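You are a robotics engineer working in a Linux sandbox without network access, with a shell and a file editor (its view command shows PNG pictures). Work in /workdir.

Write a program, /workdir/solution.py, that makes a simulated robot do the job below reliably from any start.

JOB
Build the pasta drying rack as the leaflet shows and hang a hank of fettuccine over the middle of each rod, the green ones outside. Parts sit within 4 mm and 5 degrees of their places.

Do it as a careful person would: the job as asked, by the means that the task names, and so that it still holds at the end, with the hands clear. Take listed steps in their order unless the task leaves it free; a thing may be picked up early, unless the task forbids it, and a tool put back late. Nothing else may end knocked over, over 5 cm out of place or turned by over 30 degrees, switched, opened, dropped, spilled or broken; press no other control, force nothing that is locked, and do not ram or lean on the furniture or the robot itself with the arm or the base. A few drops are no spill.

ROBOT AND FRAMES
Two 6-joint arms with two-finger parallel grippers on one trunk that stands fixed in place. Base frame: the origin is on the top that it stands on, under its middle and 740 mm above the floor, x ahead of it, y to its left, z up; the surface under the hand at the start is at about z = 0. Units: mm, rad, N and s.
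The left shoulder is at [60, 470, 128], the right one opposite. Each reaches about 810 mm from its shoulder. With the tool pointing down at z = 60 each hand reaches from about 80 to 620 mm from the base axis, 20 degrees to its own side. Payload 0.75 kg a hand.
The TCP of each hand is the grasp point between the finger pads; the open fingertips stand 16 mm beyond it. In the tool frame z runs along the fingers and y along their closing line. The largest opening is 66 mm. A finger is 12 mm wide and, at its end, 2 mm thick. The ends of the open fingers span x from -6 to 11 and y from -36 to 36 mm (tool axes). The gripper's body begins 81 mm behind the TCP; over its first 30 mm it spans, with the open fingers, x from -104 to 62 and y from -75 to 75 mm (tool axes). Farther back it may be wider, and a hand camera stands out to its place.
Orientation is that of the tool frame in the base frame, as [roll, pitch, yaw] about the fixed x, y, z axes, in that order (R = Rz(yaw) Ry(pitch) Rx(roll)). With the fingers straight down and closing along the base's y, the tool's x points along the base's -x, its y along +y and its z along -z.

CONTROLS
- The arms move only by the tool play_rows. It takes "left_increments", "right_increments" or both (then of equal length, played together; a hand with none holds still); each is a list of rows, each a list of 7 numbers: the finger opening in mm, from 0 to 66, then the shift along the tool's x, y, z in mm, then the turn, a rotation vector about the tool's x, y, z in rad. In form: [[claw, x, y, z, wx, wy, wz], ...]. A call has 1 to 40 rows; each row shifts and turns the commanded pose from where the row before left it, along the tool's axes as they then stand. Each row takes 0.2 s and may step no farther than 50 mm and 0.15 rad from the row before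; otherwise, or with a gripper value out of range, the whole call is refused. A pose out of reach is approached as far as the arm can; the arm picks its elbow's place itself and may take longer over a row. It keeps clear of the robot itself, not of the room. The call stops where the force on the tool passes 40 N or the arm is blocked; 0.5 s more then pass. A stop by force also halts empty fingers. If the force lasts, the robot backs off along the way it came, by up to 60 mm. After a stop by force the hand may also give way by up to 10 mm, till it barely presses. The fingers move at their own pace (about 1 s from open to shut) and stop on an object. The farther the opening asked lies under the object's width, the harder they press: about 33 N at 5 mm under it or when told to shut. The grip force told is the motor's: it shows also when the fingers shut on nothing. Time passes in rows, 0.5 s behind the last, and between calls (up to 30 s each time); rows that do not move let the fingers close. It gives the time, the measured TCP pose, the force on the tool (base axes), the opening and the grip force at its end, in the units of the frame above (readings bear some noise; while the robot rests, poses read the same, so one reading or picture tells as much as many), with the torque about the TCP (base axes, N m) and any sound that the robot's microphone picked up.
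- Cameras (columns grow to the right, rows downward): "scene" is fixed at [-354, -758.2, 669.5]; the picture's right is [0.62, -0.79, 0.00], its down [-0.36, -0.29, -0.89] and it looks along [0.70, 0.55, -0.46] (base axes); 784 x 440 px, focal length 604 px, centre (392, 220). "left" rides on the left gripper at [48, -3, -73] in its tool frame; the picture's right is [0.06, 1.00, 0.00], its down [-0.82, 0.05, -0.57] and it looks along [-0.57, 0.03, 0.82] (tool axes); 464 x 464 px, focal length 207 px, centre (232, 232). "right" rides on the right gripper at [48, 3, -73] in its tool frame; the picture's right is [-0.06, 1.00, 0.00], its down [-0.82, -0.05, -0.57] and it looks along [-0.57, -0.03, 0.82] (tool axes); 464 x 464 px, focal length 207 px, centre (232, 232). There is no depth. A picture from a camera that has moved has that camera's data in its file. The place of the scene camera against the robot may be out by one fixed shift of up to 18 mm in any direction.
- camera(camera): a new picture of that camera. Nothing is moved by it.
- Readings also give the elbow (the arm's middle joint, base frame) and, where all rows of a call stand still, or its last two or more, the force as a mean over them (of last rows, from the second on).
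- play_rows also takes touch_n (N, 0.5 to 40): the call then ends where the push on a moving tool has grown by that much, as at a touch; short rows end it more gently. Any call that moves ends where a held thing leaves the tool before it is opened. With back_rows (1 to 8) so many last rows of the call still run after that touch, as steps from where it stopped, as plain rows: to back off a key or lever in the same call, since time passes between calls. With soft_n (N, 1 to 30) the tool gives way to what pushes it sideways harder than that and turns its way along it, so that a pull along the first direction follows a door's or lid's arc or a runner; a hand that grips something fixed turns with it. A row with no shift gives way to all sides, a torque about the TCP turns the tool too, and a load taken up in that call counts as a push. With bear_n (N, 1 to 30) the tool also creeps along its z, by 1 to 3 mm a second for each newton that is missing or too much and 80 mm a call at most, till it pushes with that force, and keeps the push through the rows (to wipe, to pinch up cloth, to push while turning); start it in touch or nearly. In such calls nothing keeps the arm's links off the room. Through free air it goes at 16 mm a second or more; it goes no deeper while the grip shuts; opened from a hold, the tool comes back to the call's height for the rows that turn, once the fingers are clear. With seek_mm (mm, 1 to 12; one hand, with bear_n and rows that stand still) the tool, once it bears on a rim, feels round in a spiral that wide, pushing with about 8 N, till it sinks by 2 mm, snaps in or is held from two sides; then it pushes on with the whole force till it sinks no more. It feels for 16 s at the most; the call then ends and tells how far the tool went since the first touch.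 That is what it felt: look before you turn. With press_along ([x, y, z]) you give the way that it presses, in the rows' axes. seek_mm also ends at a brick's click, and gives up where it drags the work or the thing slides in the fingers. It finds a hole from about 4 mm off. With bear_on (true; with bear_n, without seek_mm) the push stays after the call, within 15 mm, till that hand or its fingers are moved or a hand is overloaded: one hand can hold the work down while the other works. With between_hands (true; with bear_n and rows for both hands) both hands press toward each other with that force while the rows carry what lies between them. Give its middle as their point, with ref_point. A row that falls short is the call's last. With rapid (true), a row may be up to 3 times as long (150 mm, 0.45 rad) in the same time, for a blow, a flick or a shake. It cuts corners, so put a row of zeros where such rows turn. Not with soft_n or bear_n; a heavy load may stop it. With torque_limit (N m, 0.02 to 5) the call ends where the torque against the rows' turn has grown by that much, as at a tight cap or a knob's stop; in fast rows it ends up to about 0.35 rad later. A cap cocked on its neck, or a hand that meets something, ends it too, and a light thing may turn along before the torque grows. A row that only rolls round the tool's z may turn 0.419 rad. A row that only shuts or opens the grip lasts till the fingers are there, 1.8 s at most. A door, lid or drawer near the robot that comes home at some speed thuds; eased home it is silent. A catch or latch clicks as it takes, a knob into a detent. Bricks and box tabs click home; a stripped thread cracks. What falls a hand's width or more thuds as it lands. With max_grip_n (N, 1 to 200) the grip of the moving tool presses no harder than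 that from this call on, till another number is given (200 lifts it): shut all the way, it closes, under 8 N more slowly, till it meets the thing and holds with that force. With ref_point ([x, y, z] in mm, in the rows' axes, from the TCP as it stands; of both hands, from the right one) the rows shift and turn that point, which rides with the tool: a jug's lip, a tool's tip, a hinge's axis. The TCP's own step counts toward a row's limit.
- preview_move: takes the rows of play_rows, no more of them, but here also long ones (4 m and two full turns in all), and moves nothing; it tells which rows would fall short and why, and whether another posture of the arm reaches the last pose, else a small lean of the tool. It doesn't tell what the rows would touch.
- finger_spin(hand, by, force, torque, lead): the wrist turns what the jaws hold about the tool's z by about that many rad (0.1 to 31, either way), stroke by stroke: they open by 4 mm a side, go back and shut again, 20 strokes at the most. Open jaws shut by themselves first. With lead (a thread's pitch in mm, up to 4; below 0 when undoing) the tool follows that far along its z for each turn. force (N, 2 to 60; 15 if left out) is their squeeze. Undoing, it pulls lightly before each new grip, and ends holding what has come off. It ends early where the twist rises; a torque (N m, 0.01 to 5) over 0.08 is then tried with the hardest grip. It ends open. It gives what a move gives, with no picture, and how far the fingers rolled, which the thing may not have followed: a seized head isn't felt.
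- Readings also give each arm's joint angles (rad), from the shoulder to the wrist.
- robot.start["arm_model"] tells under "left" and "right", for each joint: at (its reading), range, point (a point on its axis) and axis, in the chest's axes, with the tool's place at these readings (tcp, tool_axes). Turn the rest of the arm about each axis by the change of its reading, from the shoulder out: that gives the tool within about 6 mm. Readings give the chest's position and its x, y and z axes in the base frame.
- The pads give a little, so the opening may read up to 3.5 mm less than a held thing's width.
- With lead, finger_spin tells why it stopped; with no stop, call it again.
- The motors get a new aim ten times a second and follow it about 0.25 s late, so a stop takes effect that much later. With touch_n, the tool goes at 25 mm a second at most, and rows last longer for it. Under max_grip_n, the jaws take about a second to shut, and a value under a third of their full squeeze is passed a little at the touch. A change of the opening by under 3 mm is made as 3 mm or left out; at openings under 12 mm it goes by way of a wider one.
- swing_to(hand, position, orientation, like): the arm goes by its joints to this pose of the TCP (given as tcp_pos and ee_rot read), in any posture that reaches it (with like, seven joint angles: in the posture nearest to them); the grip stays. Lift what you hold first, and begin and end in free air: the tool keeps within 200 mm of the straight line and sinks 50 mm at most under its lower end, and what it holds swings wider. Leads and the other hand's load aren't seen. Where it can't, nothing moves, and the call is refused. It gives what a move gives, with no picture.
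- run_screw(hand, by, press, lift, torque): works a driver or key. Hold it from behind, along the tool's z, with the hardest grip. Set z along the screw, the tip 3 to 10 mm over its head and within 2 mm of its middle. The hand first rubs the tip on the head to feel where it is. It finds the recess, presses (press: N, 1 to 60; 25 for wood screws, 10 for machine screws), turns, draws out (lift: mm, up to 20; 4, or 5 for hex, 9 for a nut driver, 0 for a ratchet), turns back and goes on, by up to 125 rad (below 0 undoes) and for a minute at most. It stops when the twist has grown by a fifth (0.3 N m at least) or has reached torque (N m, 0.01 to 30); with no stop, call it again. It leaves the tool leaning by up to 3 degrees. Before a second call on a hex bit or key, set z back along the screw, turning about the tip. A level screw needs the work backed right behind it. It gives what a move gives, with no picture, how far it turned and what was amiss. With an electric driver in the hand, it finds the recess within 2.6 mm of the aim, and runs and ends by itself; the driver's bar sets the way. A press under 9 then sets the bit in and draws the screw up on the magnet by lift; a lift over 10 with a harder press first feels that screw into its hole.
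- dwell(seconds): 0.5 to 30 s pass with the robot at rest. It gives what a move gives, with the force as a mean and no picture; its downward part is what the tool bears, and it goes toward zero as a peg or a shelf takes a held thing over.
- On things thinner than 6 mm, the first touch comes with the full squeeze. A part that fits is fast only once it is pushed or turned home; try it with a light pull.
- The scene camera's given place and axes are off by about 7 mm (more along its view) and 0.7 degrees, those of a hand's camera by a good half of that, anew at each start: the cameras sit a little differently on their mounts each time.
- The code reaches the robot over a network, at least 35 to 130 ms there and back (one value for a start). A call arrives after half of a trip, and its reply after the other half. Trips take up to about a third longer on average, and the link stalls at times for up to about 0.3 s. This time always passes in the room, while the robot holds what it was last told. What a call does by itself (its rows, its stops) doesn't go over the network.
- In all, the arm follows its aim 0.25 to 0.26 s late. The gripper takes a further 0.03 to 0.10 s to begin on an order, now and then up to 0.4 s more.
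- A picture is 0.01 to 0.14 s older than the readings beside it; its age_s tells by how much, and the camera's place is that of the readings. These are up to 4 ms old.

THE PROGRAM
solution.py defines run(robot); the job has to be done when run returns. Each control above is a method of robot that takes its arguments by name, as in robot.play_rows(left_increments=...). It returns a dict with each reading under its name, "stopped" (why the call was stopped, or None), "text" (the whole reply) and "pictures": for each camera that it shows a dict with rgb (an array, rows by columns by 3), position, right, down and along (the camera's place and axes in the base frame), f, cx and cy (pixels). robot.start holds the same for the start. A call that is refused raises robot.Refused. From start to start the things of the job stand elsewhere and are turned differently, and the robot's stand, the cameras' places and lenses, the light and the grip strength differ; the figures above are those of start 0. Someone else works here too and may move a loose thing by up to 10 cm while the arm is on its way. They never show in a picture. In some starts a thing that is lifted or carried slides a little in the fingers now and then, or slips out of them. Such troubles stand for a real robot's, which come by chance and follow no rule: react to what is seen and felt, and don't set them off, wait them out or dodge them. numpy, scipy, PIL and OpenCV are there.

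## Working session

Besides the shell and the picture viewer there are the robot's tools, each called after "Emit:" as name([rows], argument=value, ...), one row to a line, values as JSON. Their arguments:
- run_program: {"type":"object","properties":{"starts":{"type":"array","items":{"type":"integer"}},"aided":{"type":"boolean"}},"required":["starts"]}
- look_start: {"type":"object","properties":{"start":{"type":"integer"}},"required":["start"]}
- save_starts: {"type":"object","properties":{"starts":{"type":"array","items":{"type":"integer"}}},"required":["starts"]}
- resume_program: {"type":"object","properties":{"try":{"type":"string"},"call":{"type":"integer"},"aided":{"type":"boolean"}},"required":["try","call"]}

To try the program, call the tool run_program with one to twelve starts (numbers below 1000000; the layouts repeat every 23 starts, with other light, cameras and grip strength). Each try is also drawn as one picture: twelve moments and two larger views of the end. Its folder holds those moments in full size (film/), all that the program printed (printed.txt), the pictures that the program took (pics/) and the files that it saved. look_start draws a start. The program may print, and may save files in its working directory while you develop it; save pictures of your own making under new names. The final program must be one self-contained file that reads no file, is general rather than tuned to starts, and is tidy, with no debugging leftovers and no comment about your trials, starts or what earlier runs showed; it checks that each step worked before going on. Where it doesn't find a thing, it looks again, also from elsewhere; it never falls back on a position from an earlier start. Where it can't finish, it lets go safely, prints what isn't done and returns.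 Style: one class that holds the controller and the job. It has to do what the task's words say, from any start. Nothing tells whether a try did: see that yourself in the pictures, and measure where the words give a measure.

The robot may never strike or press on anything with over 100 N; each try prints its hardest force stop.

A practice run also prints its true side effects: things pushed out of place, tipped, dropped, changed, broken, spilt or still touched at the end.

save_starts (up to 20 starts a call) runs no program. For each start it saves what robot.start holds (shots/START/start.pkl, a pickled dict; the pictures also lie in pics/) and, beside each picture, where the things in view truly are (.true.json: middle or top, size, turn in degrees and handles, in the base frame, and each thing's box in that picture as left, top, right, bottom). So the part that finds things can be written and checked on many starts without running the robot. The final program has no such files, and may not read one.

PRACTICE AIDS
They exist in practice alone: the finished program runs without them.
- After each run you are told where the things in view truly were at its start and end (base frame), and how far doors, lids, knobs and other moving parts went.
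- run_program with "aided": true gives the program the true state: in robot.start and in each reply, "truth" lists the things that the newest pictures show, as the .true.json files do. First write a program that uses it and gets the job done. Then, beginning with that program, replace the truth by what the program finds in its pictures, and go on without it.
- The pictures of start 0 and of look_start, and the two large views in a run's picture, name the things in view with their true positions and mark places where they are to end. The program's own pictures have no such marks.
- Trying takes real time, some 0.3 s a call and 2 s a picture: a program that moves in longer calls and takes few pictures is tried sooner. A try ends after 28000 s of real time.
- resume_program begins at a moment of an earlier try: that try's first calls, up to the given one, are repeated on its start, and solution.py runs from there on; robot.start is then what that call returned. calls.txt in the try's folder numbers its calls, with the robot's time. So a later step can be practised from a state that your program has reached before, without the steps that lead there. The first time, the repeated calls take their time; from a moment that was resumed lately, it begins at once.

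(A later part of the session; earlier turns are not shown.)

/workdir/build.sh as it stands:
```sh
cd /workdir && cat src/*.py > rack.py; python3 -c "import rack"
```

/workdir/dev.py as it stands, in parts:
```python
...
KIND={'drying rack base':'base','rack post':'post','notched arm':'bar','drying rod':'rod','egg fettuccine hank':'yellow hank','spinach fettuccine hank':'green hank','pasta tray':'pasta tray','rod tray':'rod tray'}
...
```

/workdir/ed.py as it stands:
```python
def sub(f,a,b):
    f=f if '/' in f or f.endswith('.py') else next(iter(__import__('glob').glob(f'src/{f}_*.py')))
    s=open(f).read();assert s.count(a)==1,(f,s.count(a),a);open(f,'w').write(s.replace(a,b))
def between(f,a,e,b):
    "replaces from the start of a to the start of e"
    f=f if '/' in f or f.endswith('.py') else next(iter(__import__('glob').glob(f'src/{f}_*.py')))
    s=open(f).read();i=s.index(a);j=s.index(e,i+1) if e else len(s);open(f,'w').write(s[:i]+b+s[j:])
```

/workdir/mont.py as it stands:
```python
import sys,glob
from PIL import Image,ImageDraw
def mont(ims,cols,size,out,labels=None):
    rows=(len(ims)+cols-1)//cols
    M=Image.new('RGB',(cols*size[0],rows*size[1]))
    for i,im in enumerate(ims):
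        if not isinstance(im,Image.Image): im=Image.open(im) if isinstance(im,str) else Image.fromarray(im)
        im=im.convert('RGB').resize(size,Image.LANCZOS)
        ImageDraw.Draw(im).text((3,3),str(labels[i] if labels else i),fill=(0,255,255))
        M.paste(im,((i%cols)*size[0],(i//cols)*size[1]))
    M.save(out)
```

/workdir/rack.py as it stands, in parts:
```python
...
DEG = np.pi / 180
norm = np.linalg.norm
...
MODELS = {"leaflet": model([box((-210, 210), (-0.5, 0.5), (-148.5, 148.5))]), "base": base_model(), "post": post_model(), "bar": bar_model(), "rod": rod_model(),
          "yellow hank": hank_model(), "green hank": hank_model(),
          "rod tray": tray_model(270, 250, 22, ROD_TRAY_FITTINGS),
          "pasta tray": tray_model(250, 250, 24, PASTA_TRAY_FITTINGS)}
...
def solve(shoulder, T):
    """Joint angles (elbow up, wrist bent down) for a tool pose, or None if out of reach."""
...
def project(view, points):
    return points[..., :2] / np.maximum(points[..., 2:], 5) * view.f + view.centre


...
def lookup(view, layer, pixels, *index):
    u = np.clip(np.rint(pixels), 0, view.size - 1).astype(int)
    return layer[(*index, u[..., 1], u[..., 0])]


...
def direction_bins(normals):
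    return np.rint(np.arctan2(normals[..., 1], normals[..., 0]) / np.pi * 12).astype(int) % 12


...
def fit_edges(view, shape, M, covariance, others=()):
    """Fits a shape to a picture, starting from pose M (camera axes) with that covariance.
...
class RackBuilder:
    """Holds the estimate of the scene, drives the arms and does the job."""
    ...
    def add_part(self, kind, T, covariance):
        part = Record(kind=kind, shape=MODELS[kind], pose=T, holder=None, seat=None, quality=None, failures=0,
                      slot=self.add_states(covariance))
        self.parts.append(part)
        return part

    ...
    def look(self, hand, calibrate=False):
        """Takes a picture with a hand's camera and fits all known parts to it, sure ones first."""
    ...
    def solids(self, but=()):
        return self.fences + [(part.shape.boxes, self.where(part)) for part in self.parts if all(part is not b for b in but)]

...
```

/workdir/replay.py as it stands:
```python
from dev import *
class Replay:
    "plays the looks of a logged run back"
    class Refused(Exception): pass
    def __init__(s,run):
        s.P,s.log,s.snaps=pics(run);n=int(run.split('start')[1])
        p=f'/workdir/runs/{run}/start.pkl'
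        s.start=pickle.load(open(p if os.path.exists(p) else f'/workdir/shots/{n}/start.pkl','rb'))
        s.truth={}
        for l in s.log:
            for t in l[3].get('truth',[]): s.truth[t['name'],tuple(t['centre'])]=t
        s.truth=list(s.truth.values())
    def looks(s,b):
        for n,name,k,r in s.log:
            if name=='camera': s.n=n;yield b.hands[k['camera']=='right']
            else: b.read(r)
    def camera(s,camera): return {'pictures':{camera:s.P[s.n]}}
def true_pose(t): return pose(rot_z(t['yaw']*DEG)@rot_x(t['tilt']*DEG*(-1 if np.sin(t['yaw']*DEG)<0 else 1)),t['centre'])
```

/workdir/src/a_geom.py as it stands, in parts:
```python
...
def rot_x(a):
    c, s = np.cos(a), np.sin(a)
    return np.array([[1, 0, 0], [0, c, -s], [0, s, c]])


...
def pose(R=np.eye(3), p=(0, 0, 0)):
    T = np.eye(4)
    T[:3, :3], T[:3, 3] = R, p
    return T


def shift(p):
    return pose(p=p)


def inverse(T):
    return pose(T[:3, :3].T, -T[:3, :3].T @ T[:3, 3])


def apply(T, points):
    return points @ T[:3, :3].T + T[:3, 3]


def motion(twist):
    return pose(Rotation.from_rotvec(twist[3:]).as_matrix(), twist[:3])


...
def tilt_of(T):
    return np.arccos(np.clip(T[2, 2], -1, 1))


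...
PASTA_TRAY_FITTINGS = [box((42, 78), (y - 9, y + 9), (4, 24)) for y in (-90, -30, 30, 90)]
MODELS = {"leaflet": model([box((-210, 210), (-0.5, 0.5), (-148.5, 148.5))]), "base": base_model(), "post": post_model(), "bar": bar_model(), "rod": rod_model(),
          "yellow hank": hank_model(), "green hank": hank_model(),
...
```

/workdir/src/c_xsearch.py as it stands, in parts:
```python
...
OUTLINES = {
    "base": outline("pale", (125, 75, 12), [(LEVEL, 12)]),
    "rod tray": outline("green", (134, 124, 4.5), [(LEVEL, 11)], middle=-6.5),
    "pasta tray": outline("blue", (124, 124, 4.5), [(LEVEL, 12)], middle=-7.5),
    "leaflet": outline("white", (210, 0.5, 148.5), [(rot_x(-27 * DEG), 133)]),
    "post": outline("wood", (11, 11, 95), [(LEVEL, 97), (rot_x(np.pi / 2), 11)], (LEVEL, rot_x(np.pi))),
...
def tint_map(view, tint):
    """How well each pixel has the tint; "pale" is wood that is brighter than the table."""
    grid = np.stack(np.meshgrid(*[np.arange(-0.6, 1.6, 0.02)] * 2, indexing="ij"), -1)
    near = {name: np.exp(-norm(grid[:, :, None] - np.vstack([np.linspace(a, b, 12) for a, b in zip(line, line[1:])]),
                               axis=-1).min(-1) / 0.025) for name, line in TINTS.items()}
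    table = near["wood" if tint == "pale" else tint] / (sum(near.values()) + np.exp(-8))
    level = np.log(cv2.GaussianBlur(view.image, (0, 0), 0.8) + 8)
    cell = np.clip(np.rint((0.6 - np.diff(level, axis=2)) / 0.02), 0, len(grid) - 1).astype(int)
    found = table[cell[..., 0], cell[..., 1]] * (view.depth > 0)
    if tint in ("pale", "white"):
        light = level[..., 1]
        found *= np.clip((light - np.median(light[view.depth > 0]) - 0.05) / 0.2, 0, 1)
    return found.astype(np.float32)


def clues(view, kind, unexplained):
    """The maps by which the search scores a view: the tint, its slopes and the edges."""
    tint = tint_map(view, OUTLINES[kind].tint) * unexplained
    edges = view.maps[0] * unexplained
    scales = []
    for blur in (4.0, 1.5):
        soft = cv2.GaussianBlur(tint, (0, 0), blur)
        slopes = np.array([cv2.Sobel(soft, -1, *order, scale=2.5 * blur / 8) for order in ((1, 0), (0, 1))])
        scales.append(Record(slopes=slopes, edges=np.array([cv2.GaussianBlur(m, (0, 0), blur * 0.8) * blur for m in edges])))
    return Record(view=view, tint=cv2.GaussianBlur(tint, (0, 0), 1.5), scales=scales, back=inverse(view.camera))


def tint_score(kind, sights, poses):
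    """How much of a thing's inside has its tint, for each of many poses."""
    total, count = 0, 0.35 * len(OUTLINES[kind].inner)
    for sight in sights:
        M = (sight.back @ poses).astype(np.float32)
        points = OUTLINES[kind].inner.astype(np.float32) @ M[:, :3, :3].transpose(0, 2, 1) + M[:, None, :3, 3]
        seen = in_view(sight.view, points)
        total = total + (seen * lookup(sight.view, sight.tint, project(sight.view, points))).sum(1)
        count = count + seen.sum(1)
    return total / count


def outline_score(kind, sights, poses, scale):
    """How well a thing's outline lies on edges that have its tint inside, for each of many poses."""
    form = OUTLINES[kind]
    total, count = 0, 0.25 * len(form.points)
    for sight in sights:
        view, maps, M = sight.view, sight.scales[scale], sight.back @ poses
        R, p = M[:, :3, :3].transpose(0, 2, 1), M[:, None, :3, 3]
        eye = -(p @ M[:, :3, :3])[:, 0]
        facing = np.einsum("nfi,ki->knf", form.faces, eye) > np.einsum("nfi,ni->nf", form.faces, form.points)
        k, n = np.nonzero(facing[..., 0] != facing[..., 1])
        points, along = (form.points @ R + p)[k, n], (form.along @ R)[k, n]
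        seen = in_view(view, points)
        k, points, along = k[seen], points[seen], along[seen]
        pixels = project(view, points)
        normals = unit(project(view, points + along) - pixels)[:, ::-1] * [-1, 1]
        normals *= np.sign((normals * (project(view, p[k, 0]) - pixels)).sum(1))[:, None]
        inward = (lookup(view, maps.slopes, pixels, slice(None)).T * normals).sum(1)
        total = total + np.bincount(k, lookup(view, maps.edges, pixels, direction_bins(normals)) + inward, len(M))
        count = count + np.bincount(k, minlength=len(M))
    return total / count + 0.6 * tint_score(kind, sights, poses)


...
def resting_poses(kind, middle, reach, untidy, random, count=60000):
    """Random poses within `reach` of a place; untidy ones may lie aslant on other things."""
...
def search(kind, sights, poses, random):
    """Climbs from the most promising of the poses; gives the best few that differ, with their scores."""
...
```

View /workdir/v/m.png

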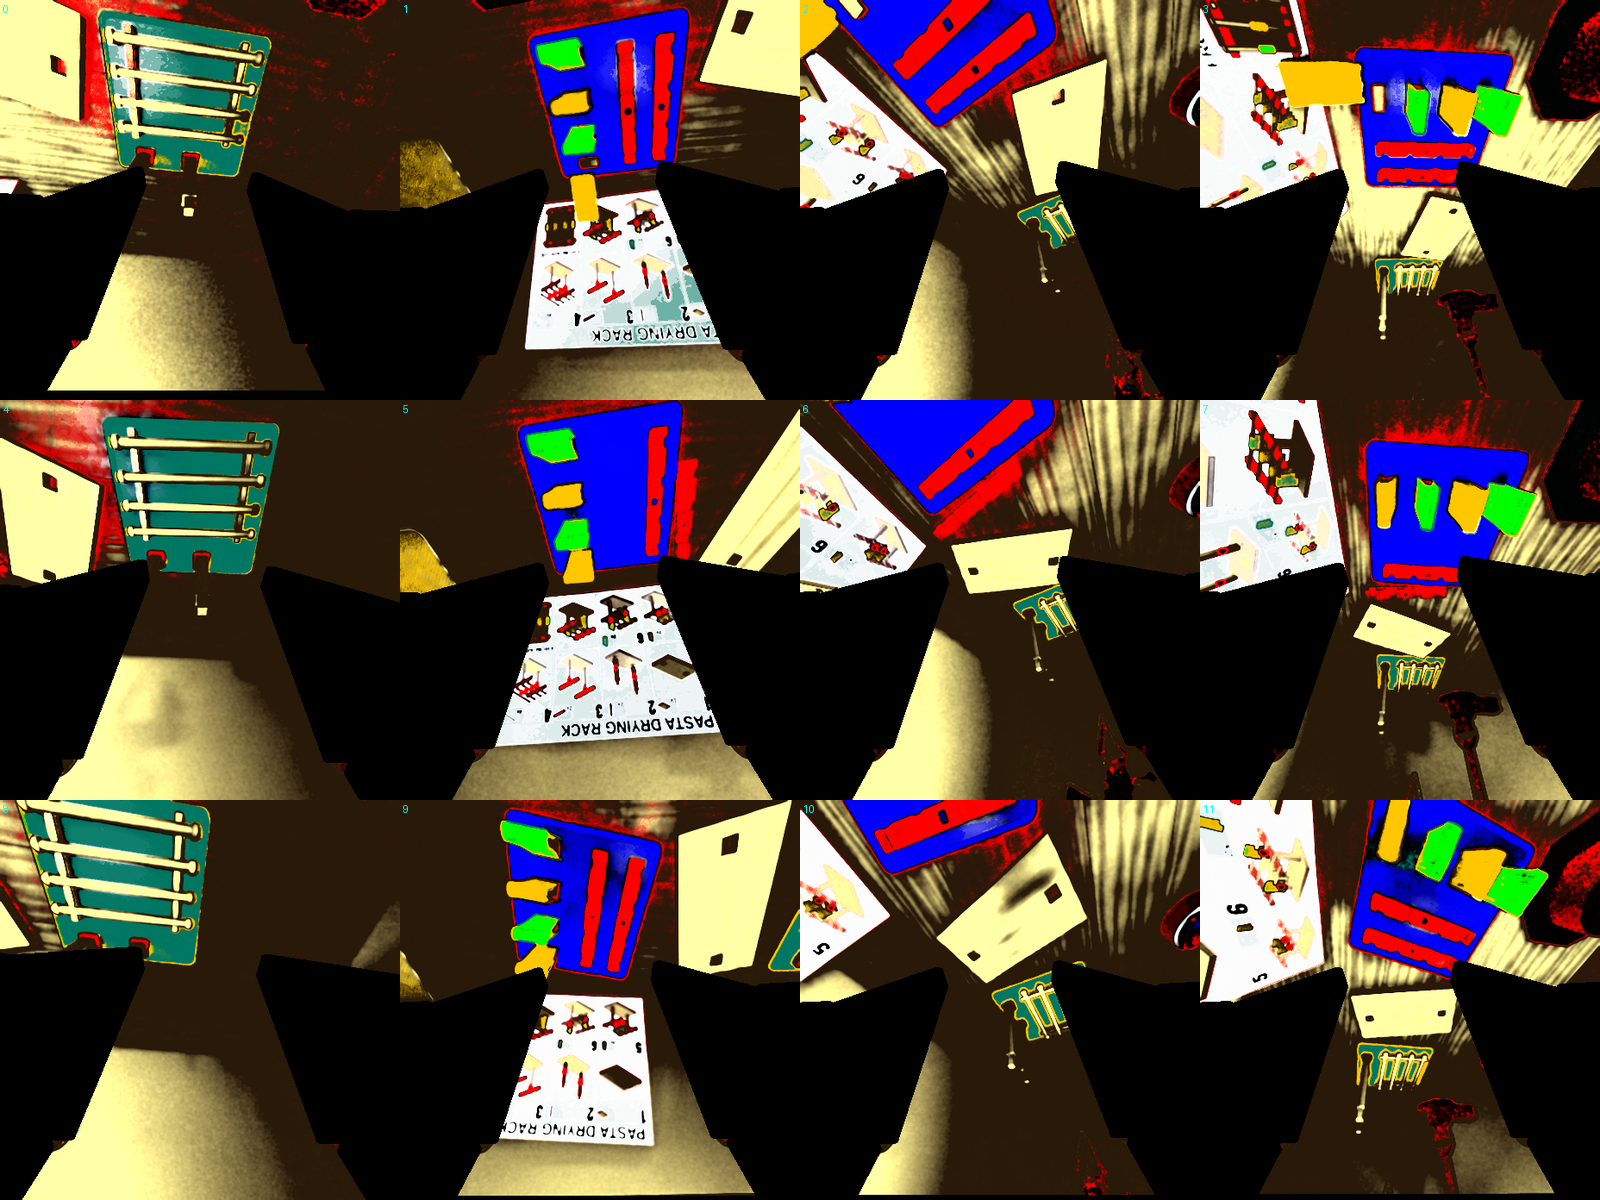

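```bash
cd /workdir && python3 - <<'E'
from ed import *
sub('src/c_xsearch.py','''    if tint in ("pale", "white"):
        light = level[..., 1]
        found *= np.clip((light - np.median(light[view.depth > 0]) - 0.05) / 0.2, 0, 1)''','''    if tint in ("pale", "white"):
        light = level[..., 1]
        found *= np.clip((light - np.median(light[view.depth > 0]) - 0.05) / (0.5 if tint == "pale" else 0.2), 0, 1)''')
E
sh build.sh; cat > t.py <<'E'
from replay import *
_,cams=pickle.load(open('col.pkl','rb'))
rng=np.random.default_rng(0)
for n in map(int,sys.argv[1:]):
    r=Replay(f'022_start{n}');b=RackBuilder(r);tr={KIND.get(t['name'],t['name']):true_pose(t) for t in r.truth}
    for h in r.looks(b):
        v=b.look(h,True);out=[]
        for kind in {4:['rod tray','base','pasta tray'],6:['pasta tray','base','leaflet','rod tray'],8:['base','leaflet'],10:['leaflet'],14:['base']}.get(r.n,[]):
            t=time.time();S=[clues(v,kind,1.)]
            F=search(kind,S,resting_poses(kind,np.array([400,-100]),np.array([280,480]),0,rng,30000),rng)
            o=[]
            for T,s in F[:2]:
                W=cams[n,r.n]@inverse(v.camera)@T;ya=np.degrees(np.arctan2(W[1,0],W[0,0])-np.arctan2(*tr[kind][1::-1,0]))
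                f=fit_edges(v,MODELS[kind],inverse(v.camera)@T,np.diag([3,3,3,.02,.02,.02])**2)
                o.append('%.2f q%.2f d%.0f y%.0f'%(s,f.quality if f else 0,norm(W[:3,3]-tr[kind][:3,3]),(ya+45)%90-45)+(' z%.0f t%.0f'%(W[2,3],np.degrees(tilt_of(W))) if kind=='leaflet' else ''))
            out.append(kind[:4]+' '+', '.join(o))
        if out: print(n,r.n,' | '.join(out),'%.1fs'%(time.time()-t),flush=True)
E
(python3 t.py 0 1 4 > /tmp/a.txt & python3 t.py 7 8 9 > /tmp/b.txt; wait; cat /tmp/a.txt /tmp/b.txt)
```

```text
0 4 rod  0.65 q0.77 d22 y-0, 0.63 q0.96 d3 y-0 | base 0.90 q0.76 d31 y-3, 0.89 q0.89 d17 y-2 | past 0.35 q0.83 d553 y2, 0.34 q0.74 d575 y3 0.4s
0 6 past 1.09 q0.90 d2 y-0, 1.07 q0.88 d3 y0 | base 0.78 q0.74 d13 y-2, 0.74 q0.66 d11 y-1 | leaf 1.09 q0.97 d15 y3 z140 t36, 1.09 q1.00 d27 y0 z140 t30 | rod  0.43 q0.81 d574 y-5, 0.40 q0.75 d640 y11 0.4s
0 8 base 1.14 q0.97 d9 y-2, 1.11 q0.97 d8 y1 | leaf 0.84 q1.00 d143 y2 z142 t20, 0.83 q0.93 d169 y2 z125 t32 0.4s
0 10 leaf 1.12 q1.00 d33 y1 z141 t30, 1.12 q1.00 d24 y-0 z139 t32 0.4s
0 14 base 1.10 q0.62 d24 y4, 1.09 q0.91 d17 y1 0.4s
1 4 rod  0.93 q0.87 d9 y1, 0.88 q0.80 d31 y-0 | base 0.92 q0.72 d35 y2, 0.91 q0.73 d35 y-4 | past 0.33 q1.00 d239 y-11, 0.33 q0.84 d300 y-7 0.4s
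1 6 past 1.09 q0.98 d2 y0, 1.09 q0.95 d5 y0 | base 0.59 q0.69 d25 y-3, 0.58 q0.73 d21 y-1 | leaf 1.13 q1.00 d22 y3 z143 t33, 1.12 q1.00 d34 y-2 z143 t29 | rod  0.41 q0.81 d568 y1, 0.40 q0.96 d559 y3 0.4s
1 8 base 1.09 q0.75 d9 y0, 1.04 q0.75 d15 y-1 | leaf 0.78 q1.00 d130 y10 z108 t27, 0.74 q0.98 d123 y7 z106 t22 0.4s
1 10 leaf 1.14 q0.96 d31 y1 z140 t28, 1.03 q0.96 d22 y-1 z138 t30 0.4s
1 14 base 1.03 q0.97 d9 y-0, 0.95 q0.97 d15 y1 0.4s
4 4 rod  0.88 q0.97 d2 y-1, 0.80 q0.91 d8 y0 | base 0.95 q0.45 d49 y-5, 0.93 q0.65 d50 y-3 | past 0.37 q0.81 d582 y-0, 0.37 q0.81 d583 y-0 0.4s
4 6 past 1.24 q0.99 d1 y0, 1.23 q0.93 d1 y0 | base 0.84 q0.99 d22 y1, 0.82 q0.94 d4 y1 | leaf 1.05 q0.96 d24 y-1 z142 t31, 1.00 q0.87 d29 y-6 z143 t31 | rod  0.39 q0.89 d580 y1, 0.38 q0.78 d592 y-1 0.4s
4 8 base 1.30 q0.98 d6 y1, 1.25 q0.98 d13 y0 | leaf 0.83 q0.86 d188 y3 z133 t34, 0.81 q0.61 d192 y4 z149 t34 0.4s
4 10 leaf 1.13 q0.94 d29 y1 z139 t28, 1.11 q0.62 d221 y-37 z130 t21 0.4s
4 14 base 1.21 q0.98 d9 y-0, 1.18 q0.98 d17 y0 0.4s
7 4 rod  0.85 q0.70 d31 y-0, 0.85 q0.79 d11 y-0 | base 0.58 q0.66 d298 y-13, 0.57 q0.54 d284 y-13 | past 0.33 q0.90 d526 y11, 0.32 q0.91 d564 y11 0.4s
7 6 past 1.10 q0.91 d1 y0, 1.10 q0.91 d1 y0 | base 1.10 q0.98 d7 y-1, 1.02 q0.98 d15 y-3 | leaf 1.11 q0.88 d39 y-5 z143 t28, 1.10 q1.00 d33 y2 z141 t29 | rod  0.46 q0.89 d36 y7, 0.46 q0.94 d28 y16 0.4s
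7 8 base 1.12 q0.94 d4 y-1, 1.01 q0.94 d13 y-1 | leaf 0.80 q0.98 d167 y-1 z122 t29, 0.79 q0.68 d160 y4 z142 t34 0.4s
7 10 leaf 1.18 q1.00 d30 y1 z141 t30, 1.18 q0.94 d38 y-2 z139 t28 0.4s
7 14 base 0.93 q0.84 d59 y-1, 0.92 q0.84 d41 y-0 0.4s
8 4 rod  0.86 q0.90 d4 y-1, 0.85 q0.77 d22 y-1 | base 0.62 q0.62 d337 y11, 0.57 q0.52 d323 y11 | past 0.38 q0.77 d595 y-1, 0.36 q0.82 d594 y1 0.4s
8 6 past 1.07 q0.82 d1 y-0, 1.07 q0.85 d2 y-0 | base 1.05 q0.98 d8 y-1, 1.03 q0.87 d16 y-0 | leaf 1.14 q1.00 d29 y-3 z143 t31, 1.13 q1.00 d17 y3 z139 t32 | rod  0.45 q0.89 d27 y16, 0.45 q0.95 d19 y19 0.4s
8 8 base 1.07 q0.88 d2 y-0, 0.89 q0.87 d9 y0 | leaf 0.82 q0.94 d166 y0 z130 t30, 0.73 q0.84 d103 y15 z94 t34 0.4s
8 10 leaf 1.22 q1.00 d33 y-1 z139 t27, 1.19 q1.00 d29 y1 z140 t29 0.4s
8 14 base 1.05 q0.75 d29 y0, 1.04 q0.75 d19 y2 0.4s
9 4 rod  1.03 q0.98 d3 y-0, 0.98 q0.83 d9 y0 | base 1.11 q0.62 d17 y1, 1.09 q0.76 d10 y0 | past 0.36 q0.78 d581 y-0, 0.36 q0.78 d583 y-0 0.4s
9 6 past 1.19 q0.93 d3 y0, 1.19 q0.96 d1 y0 | base 0.72 q0.75 d19 y-2, 0.72 q0.77 d22 y1 | leaf 1.01 q1.00 d30 y-1 z139 t29, 0.99 q1.00 d39 y2 z140 t23 | rod  0.44 q0.96 d570 y1, 0.42 q0.81 d570 y0 0.4s
9 8 base 1.18 q0.78 d10 y-2, 1.13 q0.75 d7 y0 | leaf 0.80 q0.46 d157 y9 z132 t34, 0.78 q0.59 d138 y12 z121 t35 0.4s
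9 10 leaf 1.19 q0.95 d28 y1 z140 t31, 1.11 q0.91 d25 y-3 z128 t28 0.4s
9 14 base 1.12 q0.95 d15 y0, 1.10 q0.94 d24 y1 0.4s
```

```bash
cd /workdir && python3 - <<'E'
from ed import *
f='src/c_xsearch.py'
sub(f,'def clues(view, kind, unexplained):','''def unexplained(view, solids):
    """Zero on the narrow boxes of the (boxes, pose) solids, and along the edges of the broad ones."""
    mask = np.ones(view.depth.shape, np.float32)
    for boxes, T in solids:
        for lo, hi in boxes:
            corners = apply(inverse(view.camera) @ T, np.stack(np.meshgrid(*zip(lo, hi)), -1).reshape(-1, 3))
            if corners[:, 2].min() > 5:
                hull = cv2.convexHull(np.rint(project(view, corners)).astype(np.int32))
                cv2.polylines(mask, [hull], True, 0, 2)
                if np.median(hi - lo) < 55:
                    cv2.fillConvexPoly(mask, hull, 0)
    return mask


def clues(view, kind, solids):''')
sub(f,'''    tint = tint_map(view, OUTLINES[kind].tint) * unexplained
    edges = view.maps[0] * unexplained
''','''    mask = unexplained(view, solids)
    tint, edges = tint_map(view, OUTLINES[kind].tint), view.maps[0] * mask
''')
sub(f,'''        scales.append(Record(slopes=slopes, edges''','''        scales.append(Record(slopes=slopes * cv2.blur(mask, (5, 5)), edges''')
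sub(f,'tint=cv2.GaussianBlur(tint, (0, 0), 1.5), scales','tint=cv2.GaussianBlur(tint * mask, (0, 0), 1.5), scales')
sub(f,'(210, 0.5, 148.5), [(rot_x(-27 * DEG), 133)]','(210, 0.5, 153), [(rot_x(-30 * DEG), 133)]')
sub('a','(-148.5, 148.5)','(-153, 153)')
E
sh build.sh; cat > t.py <<'E'
from replay import *
_,cams=pickle.load(open('col.pkl','rb'))
rng=np.random.default_rng(0)
for n in map(int,sys.argv[1:]):
    r=Replay(f'022_start{n}');b=RackBuilder(r);V={}
    for h in r.looks(b): v=b.look(h,True);v.camera=cams[n,r.n];V[r.n]=v
    for t in r.truth:
        if t['name'] in KIND: T=true_pose(t);b.add_part(KIND[t['name']],T,np.eye(6))
    out=[]
    for p in b.parts:
        if p.shape.girth>100: continue
        kind=p.kind;views=[V[i] for i in ((4,16,18) if p.pose[1,3]>0 else (6,10,12))];t=time.time()
        S=[clues(v,kind,b.solids(but=[p])) for v in views]
        mid=p.pose[:3,3]+rng.uniform(-70,70,3)
        F=search(kind,S,resting_poses(kind,mid,130,1,rng),rng);t=time.time()-t
        S=[clues(v,kind,b.solids()) for v in views]
        G=search(kind,S,resting_poses(kind,mid,130,1,rng),rng)
        a=OUTLINES[kind].half.argmax();T,s=F[0]
        out.append('%s %.2f d%.0f a%.0f (%.2f)'%(kind[:2],s,norm(T[:3,3]-p.pose[:3,3]),np.degrees(np.arccos(abs(T[:3,a]@p.pose[:3,a]))),G[0][1]))
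    print(n,' | '.join(sorted(out)),'%.1fs'%t,flush=True)
E
(python3 t.py 0 1 4 > /tmp/a.txt & python3 t.py 6 9 11 > /tmp/b.txt; wait; cat /tmp/a.txt /tmp/b.txt)
```

```text
0 ba 1.48 d3 a2 (0.38) | ba 1.51 d1 a0 (0.27) | gr 0.78 d5 a3 (0.34) | gr 1.04 d13 a2 (0.39) | po 0.86 d114 a84 (0.79) | po 0.86 d164 a86 (0.86) | ro 0.86 d30 a3 (0.75) | ro 0.89 d4 a0 (0.27) | ro 1.17 d4 a1 (0.26) | ro 1.18 d3 a1 (0.33) | ye 0.95 d7 a2 (0.29) | ye 1.11 d4 a6 (0.47) 0.7s
1 ba 1.50 d1 a1 (0.38) | ba 1.64 d2 a1 (0.38) | gr 0.88 d1 a3 (0.31) | gr 0.95 d3 a2 (0.37) | po 0.80 d123 a84 (0.84) | po 0.84 d193 a84 (0.89) | ro 0.95 d173 a81 (0.95) | ro 0.95 d176 a87 (0.94) | ro 1.10 d2 a1 (0.94) | ro 1.12 d1 a1 (0.62) | ye 1.00 d5 a8 (0.73) | ye 1.08 d2 a1 (0.27) 0.7s
4 ba 1.52 d2 a2 (0.42) | ba 1.59 d1 a2 (0.42) | gr 0.81 d3 a4 (0.35) | gr 1.00 d3 a6 (0.24) | po 0.83 d103 a14 (0.83) | po 0.88 d162 a69 (0.84) | ro 0.85 d3 a0 (0.32) | ro 0.89 d3 a2 (0.28) | ro 1.22 d2 a0 (0.52) | ro 1.22 d3 a1 (0.47) | ye 0.98 d7 a9 (0.30) | ye 1.44 d4 a16 (0.57) 0.7s
6 ba 1.53 d2 a1 (0.39) | ba 1.60 d2 a2 (0.39) | gr 0.81 d4 a3 (0.39) | gr 1.02 d7 a1 (0.44) | po 0.84 d99 a15 (0.77) | po 0.90 d192 a37 (0.92) | ro 0.85 d3 a0 (0.46) | ro 0.87 d1 a1 (0.30) | ro 1.16 d2 a0 (0.31) | ro 1.18 d0 a2 (0.29) | ye 1.01 d4 a7 (0.34) | ye 1.53 d4 a10 (0.59) 0.7s
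9 ba 1.20 d1 a3 (0.44) | ba 1.56 d1 a1 (0.41) | gr 0.88 d2 a2 (0.36) | gr 1.00 d8 a3 (0.35) | po 0.81 d126 a81 (0.78) | po 0.81 d168 a76 (0.76) | ro 0.76 d4 a1 (0.68) | ro 0.82 d1 a2 (0.72) | ro 1.13 d1 a2 (0.68) | ro 1.15 d4 a0 (0.60) | ye 1.00 d2 a0 (0.57) | ye 1.05 d3 a3 (0.27) 0.7s
11 ba 1.46 d3 a1 (0.39) | ba 1.51 d1 a1 (0.38) | gr 0.93 d9 a3 (0.31) | gr 0.97 d10 a1 (0.22) | po 0.79 d100 a88 (0.77) | po 0.89 d129 a30 (0.89) | ro 0.82 d4 a0 (0.37) | ro 0.84 d2 a3 (0.28) | ro 1.13 d2 a1 (0.84) | ro 1.15 d3 a0 (0.86) | ye 0.98 d4 a6 (0.70) | ye 1.03 d9 a1 (0.36) 0.7s
```

```bash
cd /workdir && python3 - <<'E'
from ed import *
f='src/c_xsearch.py'
sub(f,'''        total = total + np.bincount(k, lookup(view, maps.edges, pixels, direction_bins(normals)) + inward, len(M))
''','''        evidence = np.tanh(3 * lookup(view, maps.edges, pixels, direction_bins(normals)) + 1.2 * inward)
        total = total + np.bincount(k, evidence, len(M))
''')
sub(f,'return total / count + 0.6 * tint_score(kind, sights, poses)','return (total / count + 0.1) * (0.3 + 0.7 * tint_score(kind, sights, poses))')
E
sh build.sh; (python3 t.py 0 1 4 > /tmp/a.txt & python3 t.py 6 9 11 > /tmp/b.txt; wait; cat /tmp/a.txt /tmp/b.txt)
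```

```text
0 ba 0.81 d3 a2 (0.17) | ba 0.81 d9 a4 (0.21) | gr 0.40 d8 a8 (0.17) | gr 0.51 d11 a3 (0.22) | po 0.57 d211 a86 (0.58) | po 0.59 d144 a76 (0.55) | ro 0.45 d66 a2 (0.34) | ro 0.46 d9 a3 (0.19) | ro 0.54 d10 a2 (0.20) | ro 0.56 d6 a1 (0.19) | ye 0.48 d1 a2 (0.18) | ye 0.53 d34 a39 (0.29) 0.7s
1 ba 0.75 d15 a0 (0.22) | ba 0.83 d3 a1 (0.21) | gr 0.47 d4 a2 (0.18) | gr 0.51 d4 a3 (0.22) | po 0.54 d125 a81 (0.51) | po 0.63 d189 a72 (0.54) | ro 0.41 d205 a82 (0.41) | ro 0.45 d177 a88 (0.45) | ro 0.51 d2 a2 (0.45) | ro 0.52 d4 a1 (0.34) | ye 0.51 d32 a37 (0.44) | ye 0.52 d3 a3 (0.19) 0.7s
4 ba 0.80 d10 a3 (0.21) | ba 0.85 d5 a2 (0.22) | gr 0.45 d5 a2 (0.19) | gr 0.55 d16 a23 (0.18) | po 0.55 d176 a83 (0.56) | po 0.64 d182 a85 (0.55) | ro 0.43 d2 a3 (0.21) | ro 0.43 d7 a2 (0.21) | ro 0.55 d6 a3 (0.35) | ro 0.56 d3 a4 (0.26) | ye 0.50 d3 a3 (0.19) | ye 0.77 d3 a16 (0.30) 0.7s
6 ba 0.82 d9 a3 (0.23) | ba 0.84 d4 a2 (0.19) | gr 0.43 d3 a4 (0.19) | gr 0.55 d7 a3 (0.23) | po 0.57 d188 a83 (0.49) | po 0.65 d185 a83 (0.55) | ro 0.41 d68 a1 (0.19) | ro 0.42 d71 a3 (0.27) | ro 0.52 d6 a2 (0.21) | ro 0.53 d3 a3 (0.19) | ye 0.50 d5 a7 (0.18) | ye 0.79 d4 a19 (0.31) 0.7s
9 ba 0.76 d5 a8 (0.24) | ba 0.81 d9 a1 (0.23) | gr 0.47 d8 a1 (0.18) | gr 0.51 d14 a23 (0.21) | po 0.57 d185 a89 (0.55) | po 0.58 d209 a89 (0.53) | ro 0.38 d251 a55 (0.40) | ro 0.38 d274 a54 (0.34) | ro 0.51 d4 a1 (0.35) | ro 0.54 d8 a3 (0.26) | ye 0.49 d10 a10 (0.36) | ye 0.51 d11 a13 (0.18) 0.7s
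11 ba 0.72 d2 a1 (0.21) | ba 0.76 d7 a4 (0.21) | gr 0.46 d23 a5 (0.19) | gr 0.47 d11 a2 (0.20) | po 0.51 d127 a70 (0.55) | po 0.60 d189 a80 (0.57) | ro 0.42 d6 a1 (0.20) | ro 0.42 d69 a1 (0.20) | ro 0.52 d5 a2 (0.41) | ro 0.55 d7 a3 (0.44) | ye 0.50 d23 a30 (0.39) | ye 0.55 d11 a3 (0.22) 0.7s
```

```bash
cd /workdir && python3 - <<'E'
from ed import *
f='src/c_xsearch.py'
sub(f,'''        evidence = np.tanh(3 * lookup(view, maps.edges, pixels, direction_bins(normals)) + 1.2 * inward)
''','''        evidence = 2 * lookup(view, maps.edges, pixels, direction_bins(normals)) + inward
''')
sub(f,'return (total / count + 0.1) * (0.3 + 0.7 * tint_score(kind, sights, poses))','return total / count + 0.4 * tint_score(kind, sights, poses)')
open(f,'a').write('''

def refine(kind, sights, T, solids):
    """Fits a part's model to all the views at once; gives its pose and the share of edges found."""
    for level in (3.0, 1.5, 0.6):
        doubt = np.diag(np.repeat([level, level / 70], 3) ** 2)
        fits = [fit_edges(s.view, MODELS[kind], s.back @ T, doubt, [(boxes, s.back @ U) for boxes, U in solids])
                for s in sights]
        fits = [fit for fit in fits if fit]
        if not fits:
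            return T, 0.0
        floor = np.diag(np.repeat([0.7, 0.01], 3) ** 2)
        damping = [np.linalg.inv(np.eye(6) + fit.information @ floor) for fit in fits]
        T = T @ motion(np.linalg.solve(np.linalg.inv(4 * doubt) + sum(D @ f.information for D, f in zip(damping, fits)),
                                       sum(D @ f.evidence for D, f in zip(damping, fits))))
    return T, sum(fit.quality * fit.count for fit in fits) / (sum(fit.count for fit in fits) + 8)
''')
E
sh build.sh; cat > t.py <<'E'
from replay import *
from mont import mont
_,cams=pickle.load(open('col.pkl','rb'))
rng=np.random.default_rng(0);ims=[]
def best(kind,S,F,sol):
    o=[(refine(kind,S,T@pose(R),sol),s) for T,s in F for R in OUTLINES[kind].flips]
    o=[(T,q,outline_score(kind,S,T[None],1)[0]) for (T,q),s in o]
    return max(o,key=lambda a:a[1]+.5*a[2])
for n in map(int,sys.argv[1:]):
    r=Replay(f'022_start{n}');b=RackBuilder(r);V={}
    for h in r.looks(b): v=b.look(h,True);v.camera=cams[n,r.n];V[r.n]=v
    for t in r.truth:
        if t['name'] in KIND: T=true_pose(t);b.add_part(KIND[t['name']],T,np.eye(6))
        elif t['name']=='leaflet': b.add_part('leaflet',true_pose(t)@shift((0,-20,0))@pose(rot_x(-30*DEG)),np.eye(6))
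    out=[]
    for p in b.parts:
        if p.shape.girth>100: continue
        kind=p.kind;views=[V[i] for i in ((4,16,18) if p.pose[1,3]>0 else (6,10,12))];t=time.time()
        S=[clues(v,kind,b.solids(but=[p])) for v in views]
        mid=p.pose[:3,3]+rng.uniform(-70,70,3)
        F=search(kind,S,resting_poses(kind,mid,130,1,rng),rng);T,q,s=best(kind,S,F,b.solids(but=[p]));t=time.time()-t
        T0,q0,s0=best(kind,S,[(p.pose,0)],b.solids(but=[p]))
        S=[clues(v,kind,b.solids()) for v in views]
        G=best(kind,S,search(kind,S,resting_poses(kind,mid,130,1,rng),rng),b.solids())
        a=OUTLINES[kind].half.argmax();d=norm(T[:3,3]-p.pose[:3,3])
        out.append('%s %.2f/%.2f d%.0f a%.0f%s (%.2f/%.2f)'%(kind[:2],s,q,d,np.degrees(np.arccos(T[2,2] if kind!='rod' else abs(T[:3,0]@p.pose[:3,0]))),' [%.2f/%.2f]'%(s0,q0) if d>6 else '',G[2],G[1]))
        if d>15:
            for v in views:
                im=v.image.astype(np.uint8);M=inverse(v.camera)@T
                for e in MODELS[kind].ends: u=project(v,apply(M,e)).astype(int);cv2.line(im,tuple(u[0].tolist()),tuple(u[1].tolist()),(0,255,255))
                ims.append(im)
    print(n,' | '.join(sorted(out)),'%.1fs'%t,flush=True)
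if ims: mont(ims[:15],6,(310,310),f'v/m{sys.argv[1]}.png')
E
(python3 t.py 0 1 4 > /tmp/a.txt & python3 t.py 6 9 11 > /tmp/b.txt; wait; cat /tmp/a.txt /tmp/b.txt)
```

```text
0 ba 1.72/0.89 d1 a179 (0.65/0.49) | ba 1.77/0.86 d1 a179 (0.23/0.72) | gr 0.88/0.81 d1 a1 (0.51/0.44) | gr 1.13/0.82 d1 a1 (0.53/0.66) | po 0.71/0.44 d147 a95 [0.64/0.86] (0.67/0.40) | po 0.87/0.41 d166 a94 [0.33/0.75] (0.81/0.41) | ro 1.14/0.83 d3 a0 (0.45/0.47) | ro 1.18/0.78 d3 a0 (0.37/0.40) | ro 1.43/0.84 d5 a1 (0.36/0.43) | ro 1.44/0.78 d4 a1 (0.37/0.43) | ye 1.09/0.86 d4 a1 (0.43/0.44) | ye 1.18/0.88 d4 a3 (0.52/0.66) 0.8s
1 ba 1.74/0.90 d1 a177 (0.67/0.68) | ba 1.93/0.90 d0 a179 (0.53/0.57) | gr 0.98/0.89 d2 a0 (0.50/0.44) | gr 1.07/0.87 d3 a0 (0.45/0.62) | po 0.71/0.35 d134 a92 [0.61/0.85] (0.65/0.51) | po 0.88/0.57 d215 a77 [0.60/0.83] (0.47/0.68) | ro 0.49/0.58 d168 a86 [0.67/0.81] (0.41/0.58) | ro 1.21/0.77 d2 a1 (0.46/0.62) | ro 1.46/0.82 d1 a0 (0.49/0.52) | ro 1.47/0.81 d2 a1 (0.41/0.50) | ye 1.13/0.81 d5 a1 (0.62/0.52) | ye 1.28/0.89 d5 a0 (0.51/0.45) 0.8s
4 ba 1.70/0.88 d1 a177 (0.43/0.41) | ba 1.87/0.88 d1 a1 (0.54/0.52) | gr 0.98/0.87 d3 a1 (0.57/0.56) | gr 1.13/0.85 d2 a1 (0.40/0.39) | po 0.80/0.41 d178 a81 [0.62/0.88] (0.75/0.39) | po 0.91/0.55 d157 a105 [0.65/0.87] (0.71/0.62) | ro 1.20/0.86 d1 a1 (0.44/0.58) | ro 1.23/0.83 d1 a1 (0.42/0.40) | ro 1.51/0.86 d3 a1 (0.54/0.66) | ro 1.54/0.82 d2 a1 (0.38/0.47) | ye 1.14/0.83 d4 a1 (0.37/0.62) | ye 1.57/0.85 d7 a110 [1.52/0.86] (0.54/0.72) 0.7s
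6 ba 1.69/0.90 d1 a1 (0.64/0.42) | ba 1.87/0.92 d1 a0 (0.46/0.39) | gr 0.96/0.85 d3 a1 (0.59/0.46) | gr 1.13/0.86 d2 a1 (0.61/0.68) | po 0.83/0.46 d177 a96 [0.63/0.88] (0.74/0.45) | po 0.90/0.65 d175 a75 [0.72/0.87] (0.74/0.60) | ro 1.24/0.86 d1 a1 (0.40/0.47) | ro 1.25/0.82 d1 a1 (0.31/0.24) | ro 1.50/0.88 d2 a1 (0.39/0.54) | ro 1.51/0.83 d2 a1 (0.43/0.17) | ye 1.12/0.87 d3 a1 (0.53/0.53) | ye 1.68/0.89 d6 a106 [1.70/0.86] (0.77/0.62) 0.8s
9 ba 1.28/0.91 d2 a1 (0.67/0.61) | ba 1.74/0.90 d1 a1 (0.68/0.59) | gr 1.04/0.89 d3 a0 (0.56/0.54) | gr 1.12/0.88 d2 a0 (0.49/0.57) | po 0.80/0.37 d165 a91 [0.64/0.86] (0.74/0.51) | po 0.83/0.49 d188 a90 [0.66/0.90] (0.77/0.57) | ro 1.17/0.84 d1 a0 (0.53/0.29) | ro 1.22/0.82 d1 a1 (0.35/0.58) | ro 1.49/0.85 d1 a0 (0.35/0.50) | ro 1.49/0.87 d1 a1 (0.58/0.38) | ye 1.16/0.87 d2 a1 (0.95/0.55) | ye 1.19/0.89 d3 a1 (0.52/0.55) 0.7s
11 ba 1.66/0.92 d2 a1 (0.61/0.52) | ba 1.72/0.93 d2 a2 (0.59/0.56) | gr 1.04/0.89 d2 a0 (0.53/0.63) | gr 1.05/0.86 d2 a0 (0.26/0.54) | po 0.74/0.43 d25 a14 [0.60/0.85] (0.75/0.30) | po 0.82/0.45 d192 a90 [0.68/0.78] (0.90/0.42) | ro 1.18/0.77 d2 a1 (0.40/0.41) | ro 1.19/0.71 d1 a0 (0.36/0.37) | ro 1.45/0.77 d2 a0 (0.45/0.67) | ro 1.46/0.76 d4 a1 (0.27/0.67) | ye 1.07/0.86 d3 a1 (0.70/0.52) | ye 1.16/0.87 d3 a0 (0.55/0.50) 0.8s
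```

View /workdir/v/m0.png

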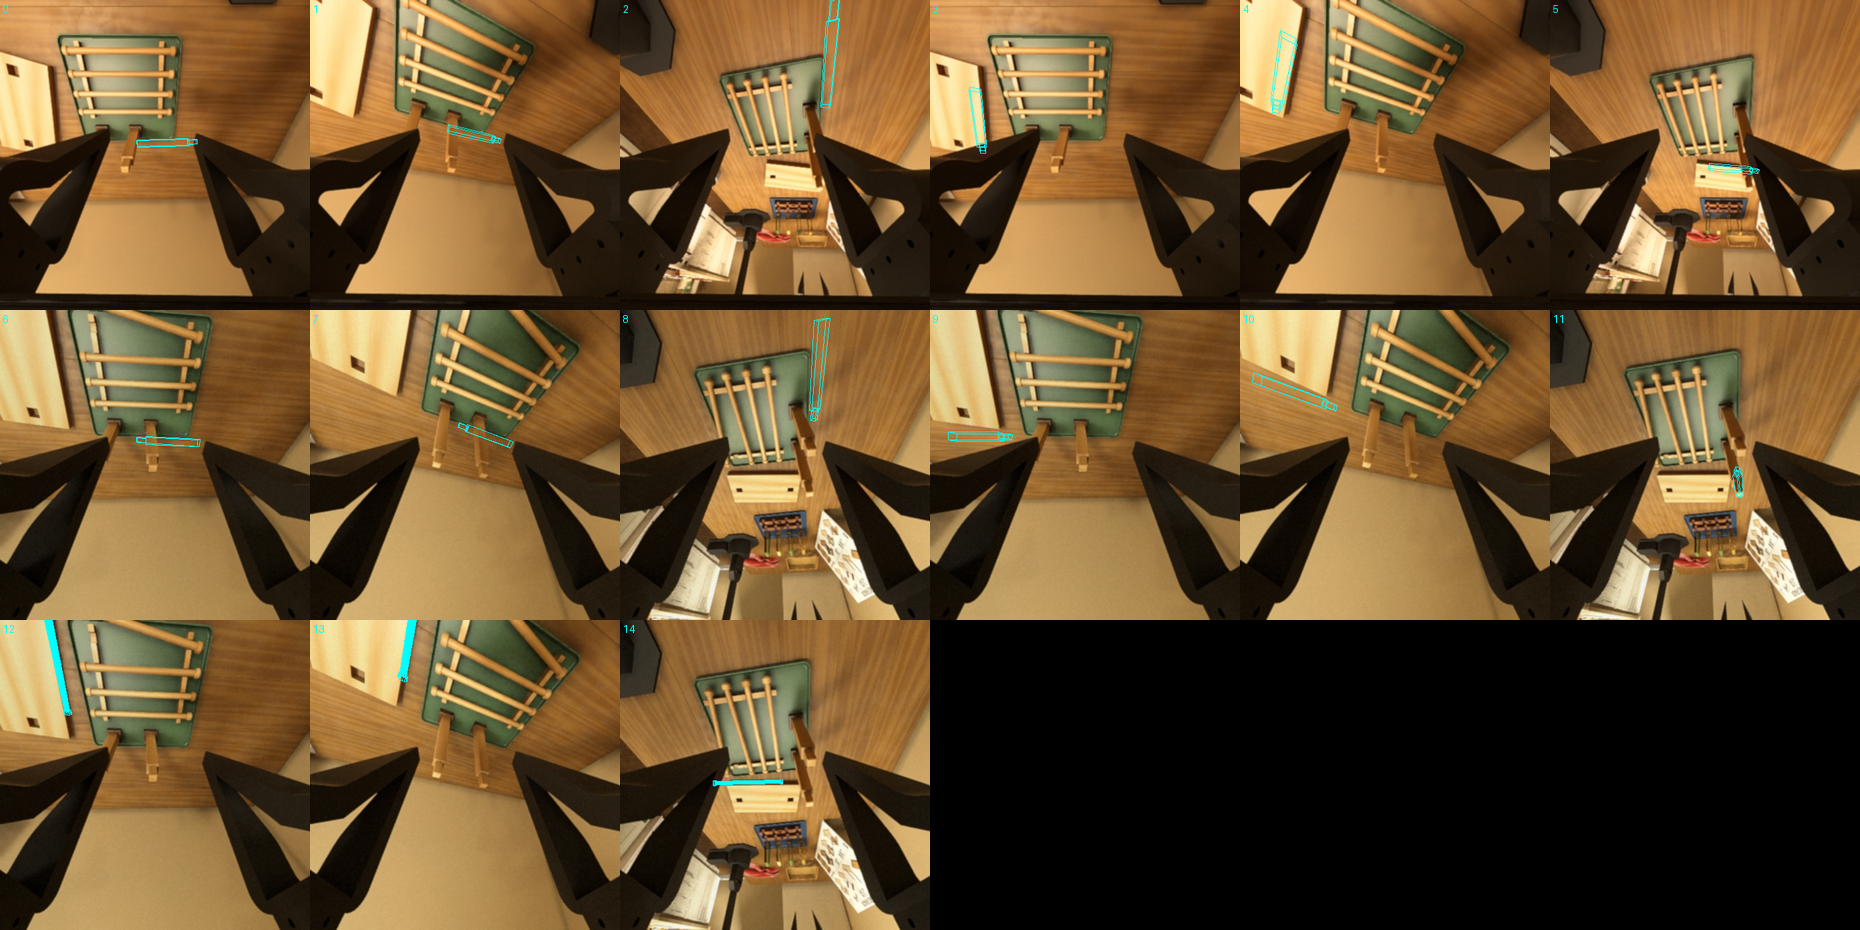

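```bash
cd /workdir && python3 - <<'E'
from ed import *
f='src/c_xsearch.py'
between(f,'    mask = unexplained(view, solids)','def tint_score','''    mask, tint = unexplained(view, solids), tint_map(view, OUTLINES[kind].tint)
    rim = cv2.erode(mask * (view.depth > 0), np.ones((3, 3)))
    slopes = [cv2.Sobel(tint, -1, *order, scale=2.5 / 8) * rim for order in ((1, 0), (0, 1))]
    scales = [Record(slopes=np.array([cv2.GaussianBlur(m, (0, 0), blur) * blur for m in slopes]),
                     edges=np.array([cv2.GaussianBlur(m * rim, (0, 0), 0.8 * blur) * blur for m in view.maps[0]]))
              for blur in (4.0, 1.5)]
    return Record(view=view, tint=cv2.GaussianBlur(tint * mask, (0, 0), 1.5), scales=scales, back=inverse(view.camera))


''')
sub(f,'cv2.polylines(mask, [hull], True, 0, 2)','cv2.polylines(mask, [hull], True, 0, 3)')
sub(f,'''    return T, sum(fit.quality * fit.count for fit in fits) / (sum(fit.count for fit in fits) + 8)''','''    return T, sum(fit.quality * fit.count for fit in fits) / (sum(fit.count for fit in fits) + 8), sum((fit.agree - 0.55).sum() for fit in fits)''')
sub(f,'return T, 0.0','return T, 0.0, 0.0')
sub('t.py','''    o=[(refine(kind,S,T@pose(R),sol),s) for T,s in F for R in OUTLINES[kind].flips]
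    o=[(T,q,outline_score(kind,S,T[None],1)[0]) for (T,q),s in o]''','''    o=[max([refine(kind,S,T@pose(R),sol) for R in OUTLINES[kind].flips],key=lambda a:a[2]) for T,s in F]
    o=[(T,q,outline_score(kind,S,T[None],1)[0]) for T,q,s in o]''')
E
sh build.sh; (python3 t.py 0 1 4 > /tmp/a.txt & python3 t.py 6 9 11 > /tmp/b.txt; wait; cat /tmp/a.txt /tmp/b.txt)
```

```text
0 ba 1.65/0.87 d1 a1 (0.49/0.54) | ba 1.69/0.86 d1 a1 (0.25/0.52) | gr 0.73/0.81 d2 a1 (0.42/0.39) | gr 0.92/0.82 d1 a1 (0.33/0.67) | po 0.66/0.60 d26 a14 [0.57/0.86] (0.72/0.46) | po 0.90/0.40 d163 a97 [0.29/0.75] (0.88/0.19) | ro 0.96/0.84 d4 a0 (0.61/0.66) | ro 1.01/0.79 d3 a0 (0.30/0.34) | ro 1.21/0.85 d4 a1 (0.34/0.53) | ro 1.28/0.75 d4 a1 (0.35/0.31) | ye 0.87/0.86 d4 a1 (0.40/0.47) | ye 0.95/0.88 d4 a4 (0.46/0.62) 0.9s
1 ba 1.62/0.90 d2 a2 (0.63/0.52) | ba 1.78/0.89 d2 a1 (0.44/0.52) | gr 0.83/0.88 d3 a1 (0.52/0.41) | gr 0.84/0.87 d3 a0 (0.46/0.60) | po 0.73/0.42 d184 a90 [0.48/0.85] (0.62/0.59) | po 0.91/0.51 d183 a70 [0.52/0.83] (0.67/0.56) | ro 0.26/0.65 d174 a88 [0.51/0.81] (0.28/0.56) | ro 1.02/0.77 d1 a1 (0.27/0.62) | ro 1.20/0.82 d1 a0 (0.29/0.64) | ro 1.21/0.82 d2 a1 (0.28/0.56) | ye 0.77/0.82 d4 a1 (0.87/0.46) | ye 1.13/0.88 d5 a0 (0.50/0.49) 0.7s
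4 ba 1.64/0.89 d1 a2 (0.42/0.64) | ba 1.80/0.88 d1 a1 (0.40/0.55) | gr 0.78/0.88 d3 a1 (0.54/0.49) | gr 0.92/0.85 d2 a1 (0.39/0.30) | po 0.79/0.40 d178 a96 [0.52/0.88] (0.77/0.49) | po 0.89/0.63 d191 a77 [0.56/0.87] (0.70/0.52) | ro 0.97/0.86 d1 a1 (0.41/0.53) | ro 1.05/0.83 d1 a1 (0.44/0.40) | ro 1.25/0.87 d3 a1 (0.47/0.59) | ro 1.26/0.79 d2 a1 (0.46/0.44) | ye 0.98/0.84 d4 a2 (0.35/0.60) | ye 1.42/0.86 d8 a111 [1.38/0.86] (0.49/0.72) 0.9s
6 ba 1.60/0.90 d1 a1 (0.57/0.47) | ba 1.80/0.92 d1 a0 (0.38/0.35) | gr 0.86/0.86 d3 a1 (0.44/0.59) | gr 0.96/0.86 d2 a1 (0.55/0.69) | po 0.83/0.46 d176 a96 [0.54/0.88] (0.69/0.48) | po 0.94/0.56 d186 a107 [0.63/0.87] (0.81/0.39) | ro 1.00/0.86 d1 a1 (0.38/0.42) | ro 1.04/0.82 d1 a1 (0.33/0.27) | ro 1.22/0.88 d2 a1 (0.37/0.57) | ro 1.27/0.83 d2 a1 (0.34/0.56) | ye 0.96/0.86 d3 a1 (0.51/0.50) | ye 1.63/0.88 d5 a71 (0.61/0.79) 0.8s
9 ba 1.11/0.91 d2 a1 (0.65/0.65) | ba 1.67/0.90 d1 a1 (0.70/0.54) | gr 0.87/0.89 d3 a0 (0.49/0.53) | gr 0.93/0.88 d2 a0 (0.55/0.68) | po 0.78/0.66 d219 a88 [0.56/0.86] (0.79/0.66) | po 0.82/0.49 d172 a103 [0.53/0.90] (0.71/0.49) | ro 0.97/0.83 d1 a0 (0.51/0.40) | ro 1.02/0.82 d1 a1 (0.46/0.50) | ro 1.21/0.86 d1 a0 (0.24/0.46) | ro 1.25/0.86 d1 a0 (0.49/0.57) | ye 0.85/0.87 d2 a1 (0.62/0.73) | ye 1.03/0.89 d3 a0 (0.50/0.69) 0.7s
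11 ba 1.57/0.92 d2 a1 (0.15/0.70) | ba 1.59/0.93 d2 a2 (0.50/0.52) | gr 0.86/0.89 d2 a1 (0.56/0.47) | gr 0.89/0.86 d2 a1 (0.35/0.44) | po 0.69/0.31 d49 a161 [0.51/0.85] (0.77/0.37) | po 0.84/0.43 d173 a75 [0.60/0.78] (0.55/0.40) | ro 0.93/0.77 d2 a1 (0.34/0.47) | ro 0.99/0.71 d1 a1 (0.46/0.33) | ro 1.20/0.75 d4 a1 (0.09/0.56) | ro 1.21/0.77 d3 a0 (0.26/0.57) | ye 0.73/0.86 d4 a2 (0.63/0.59) | ye 1.10/0.87 d3 a0 (0.38/0.62) 0.8s
```

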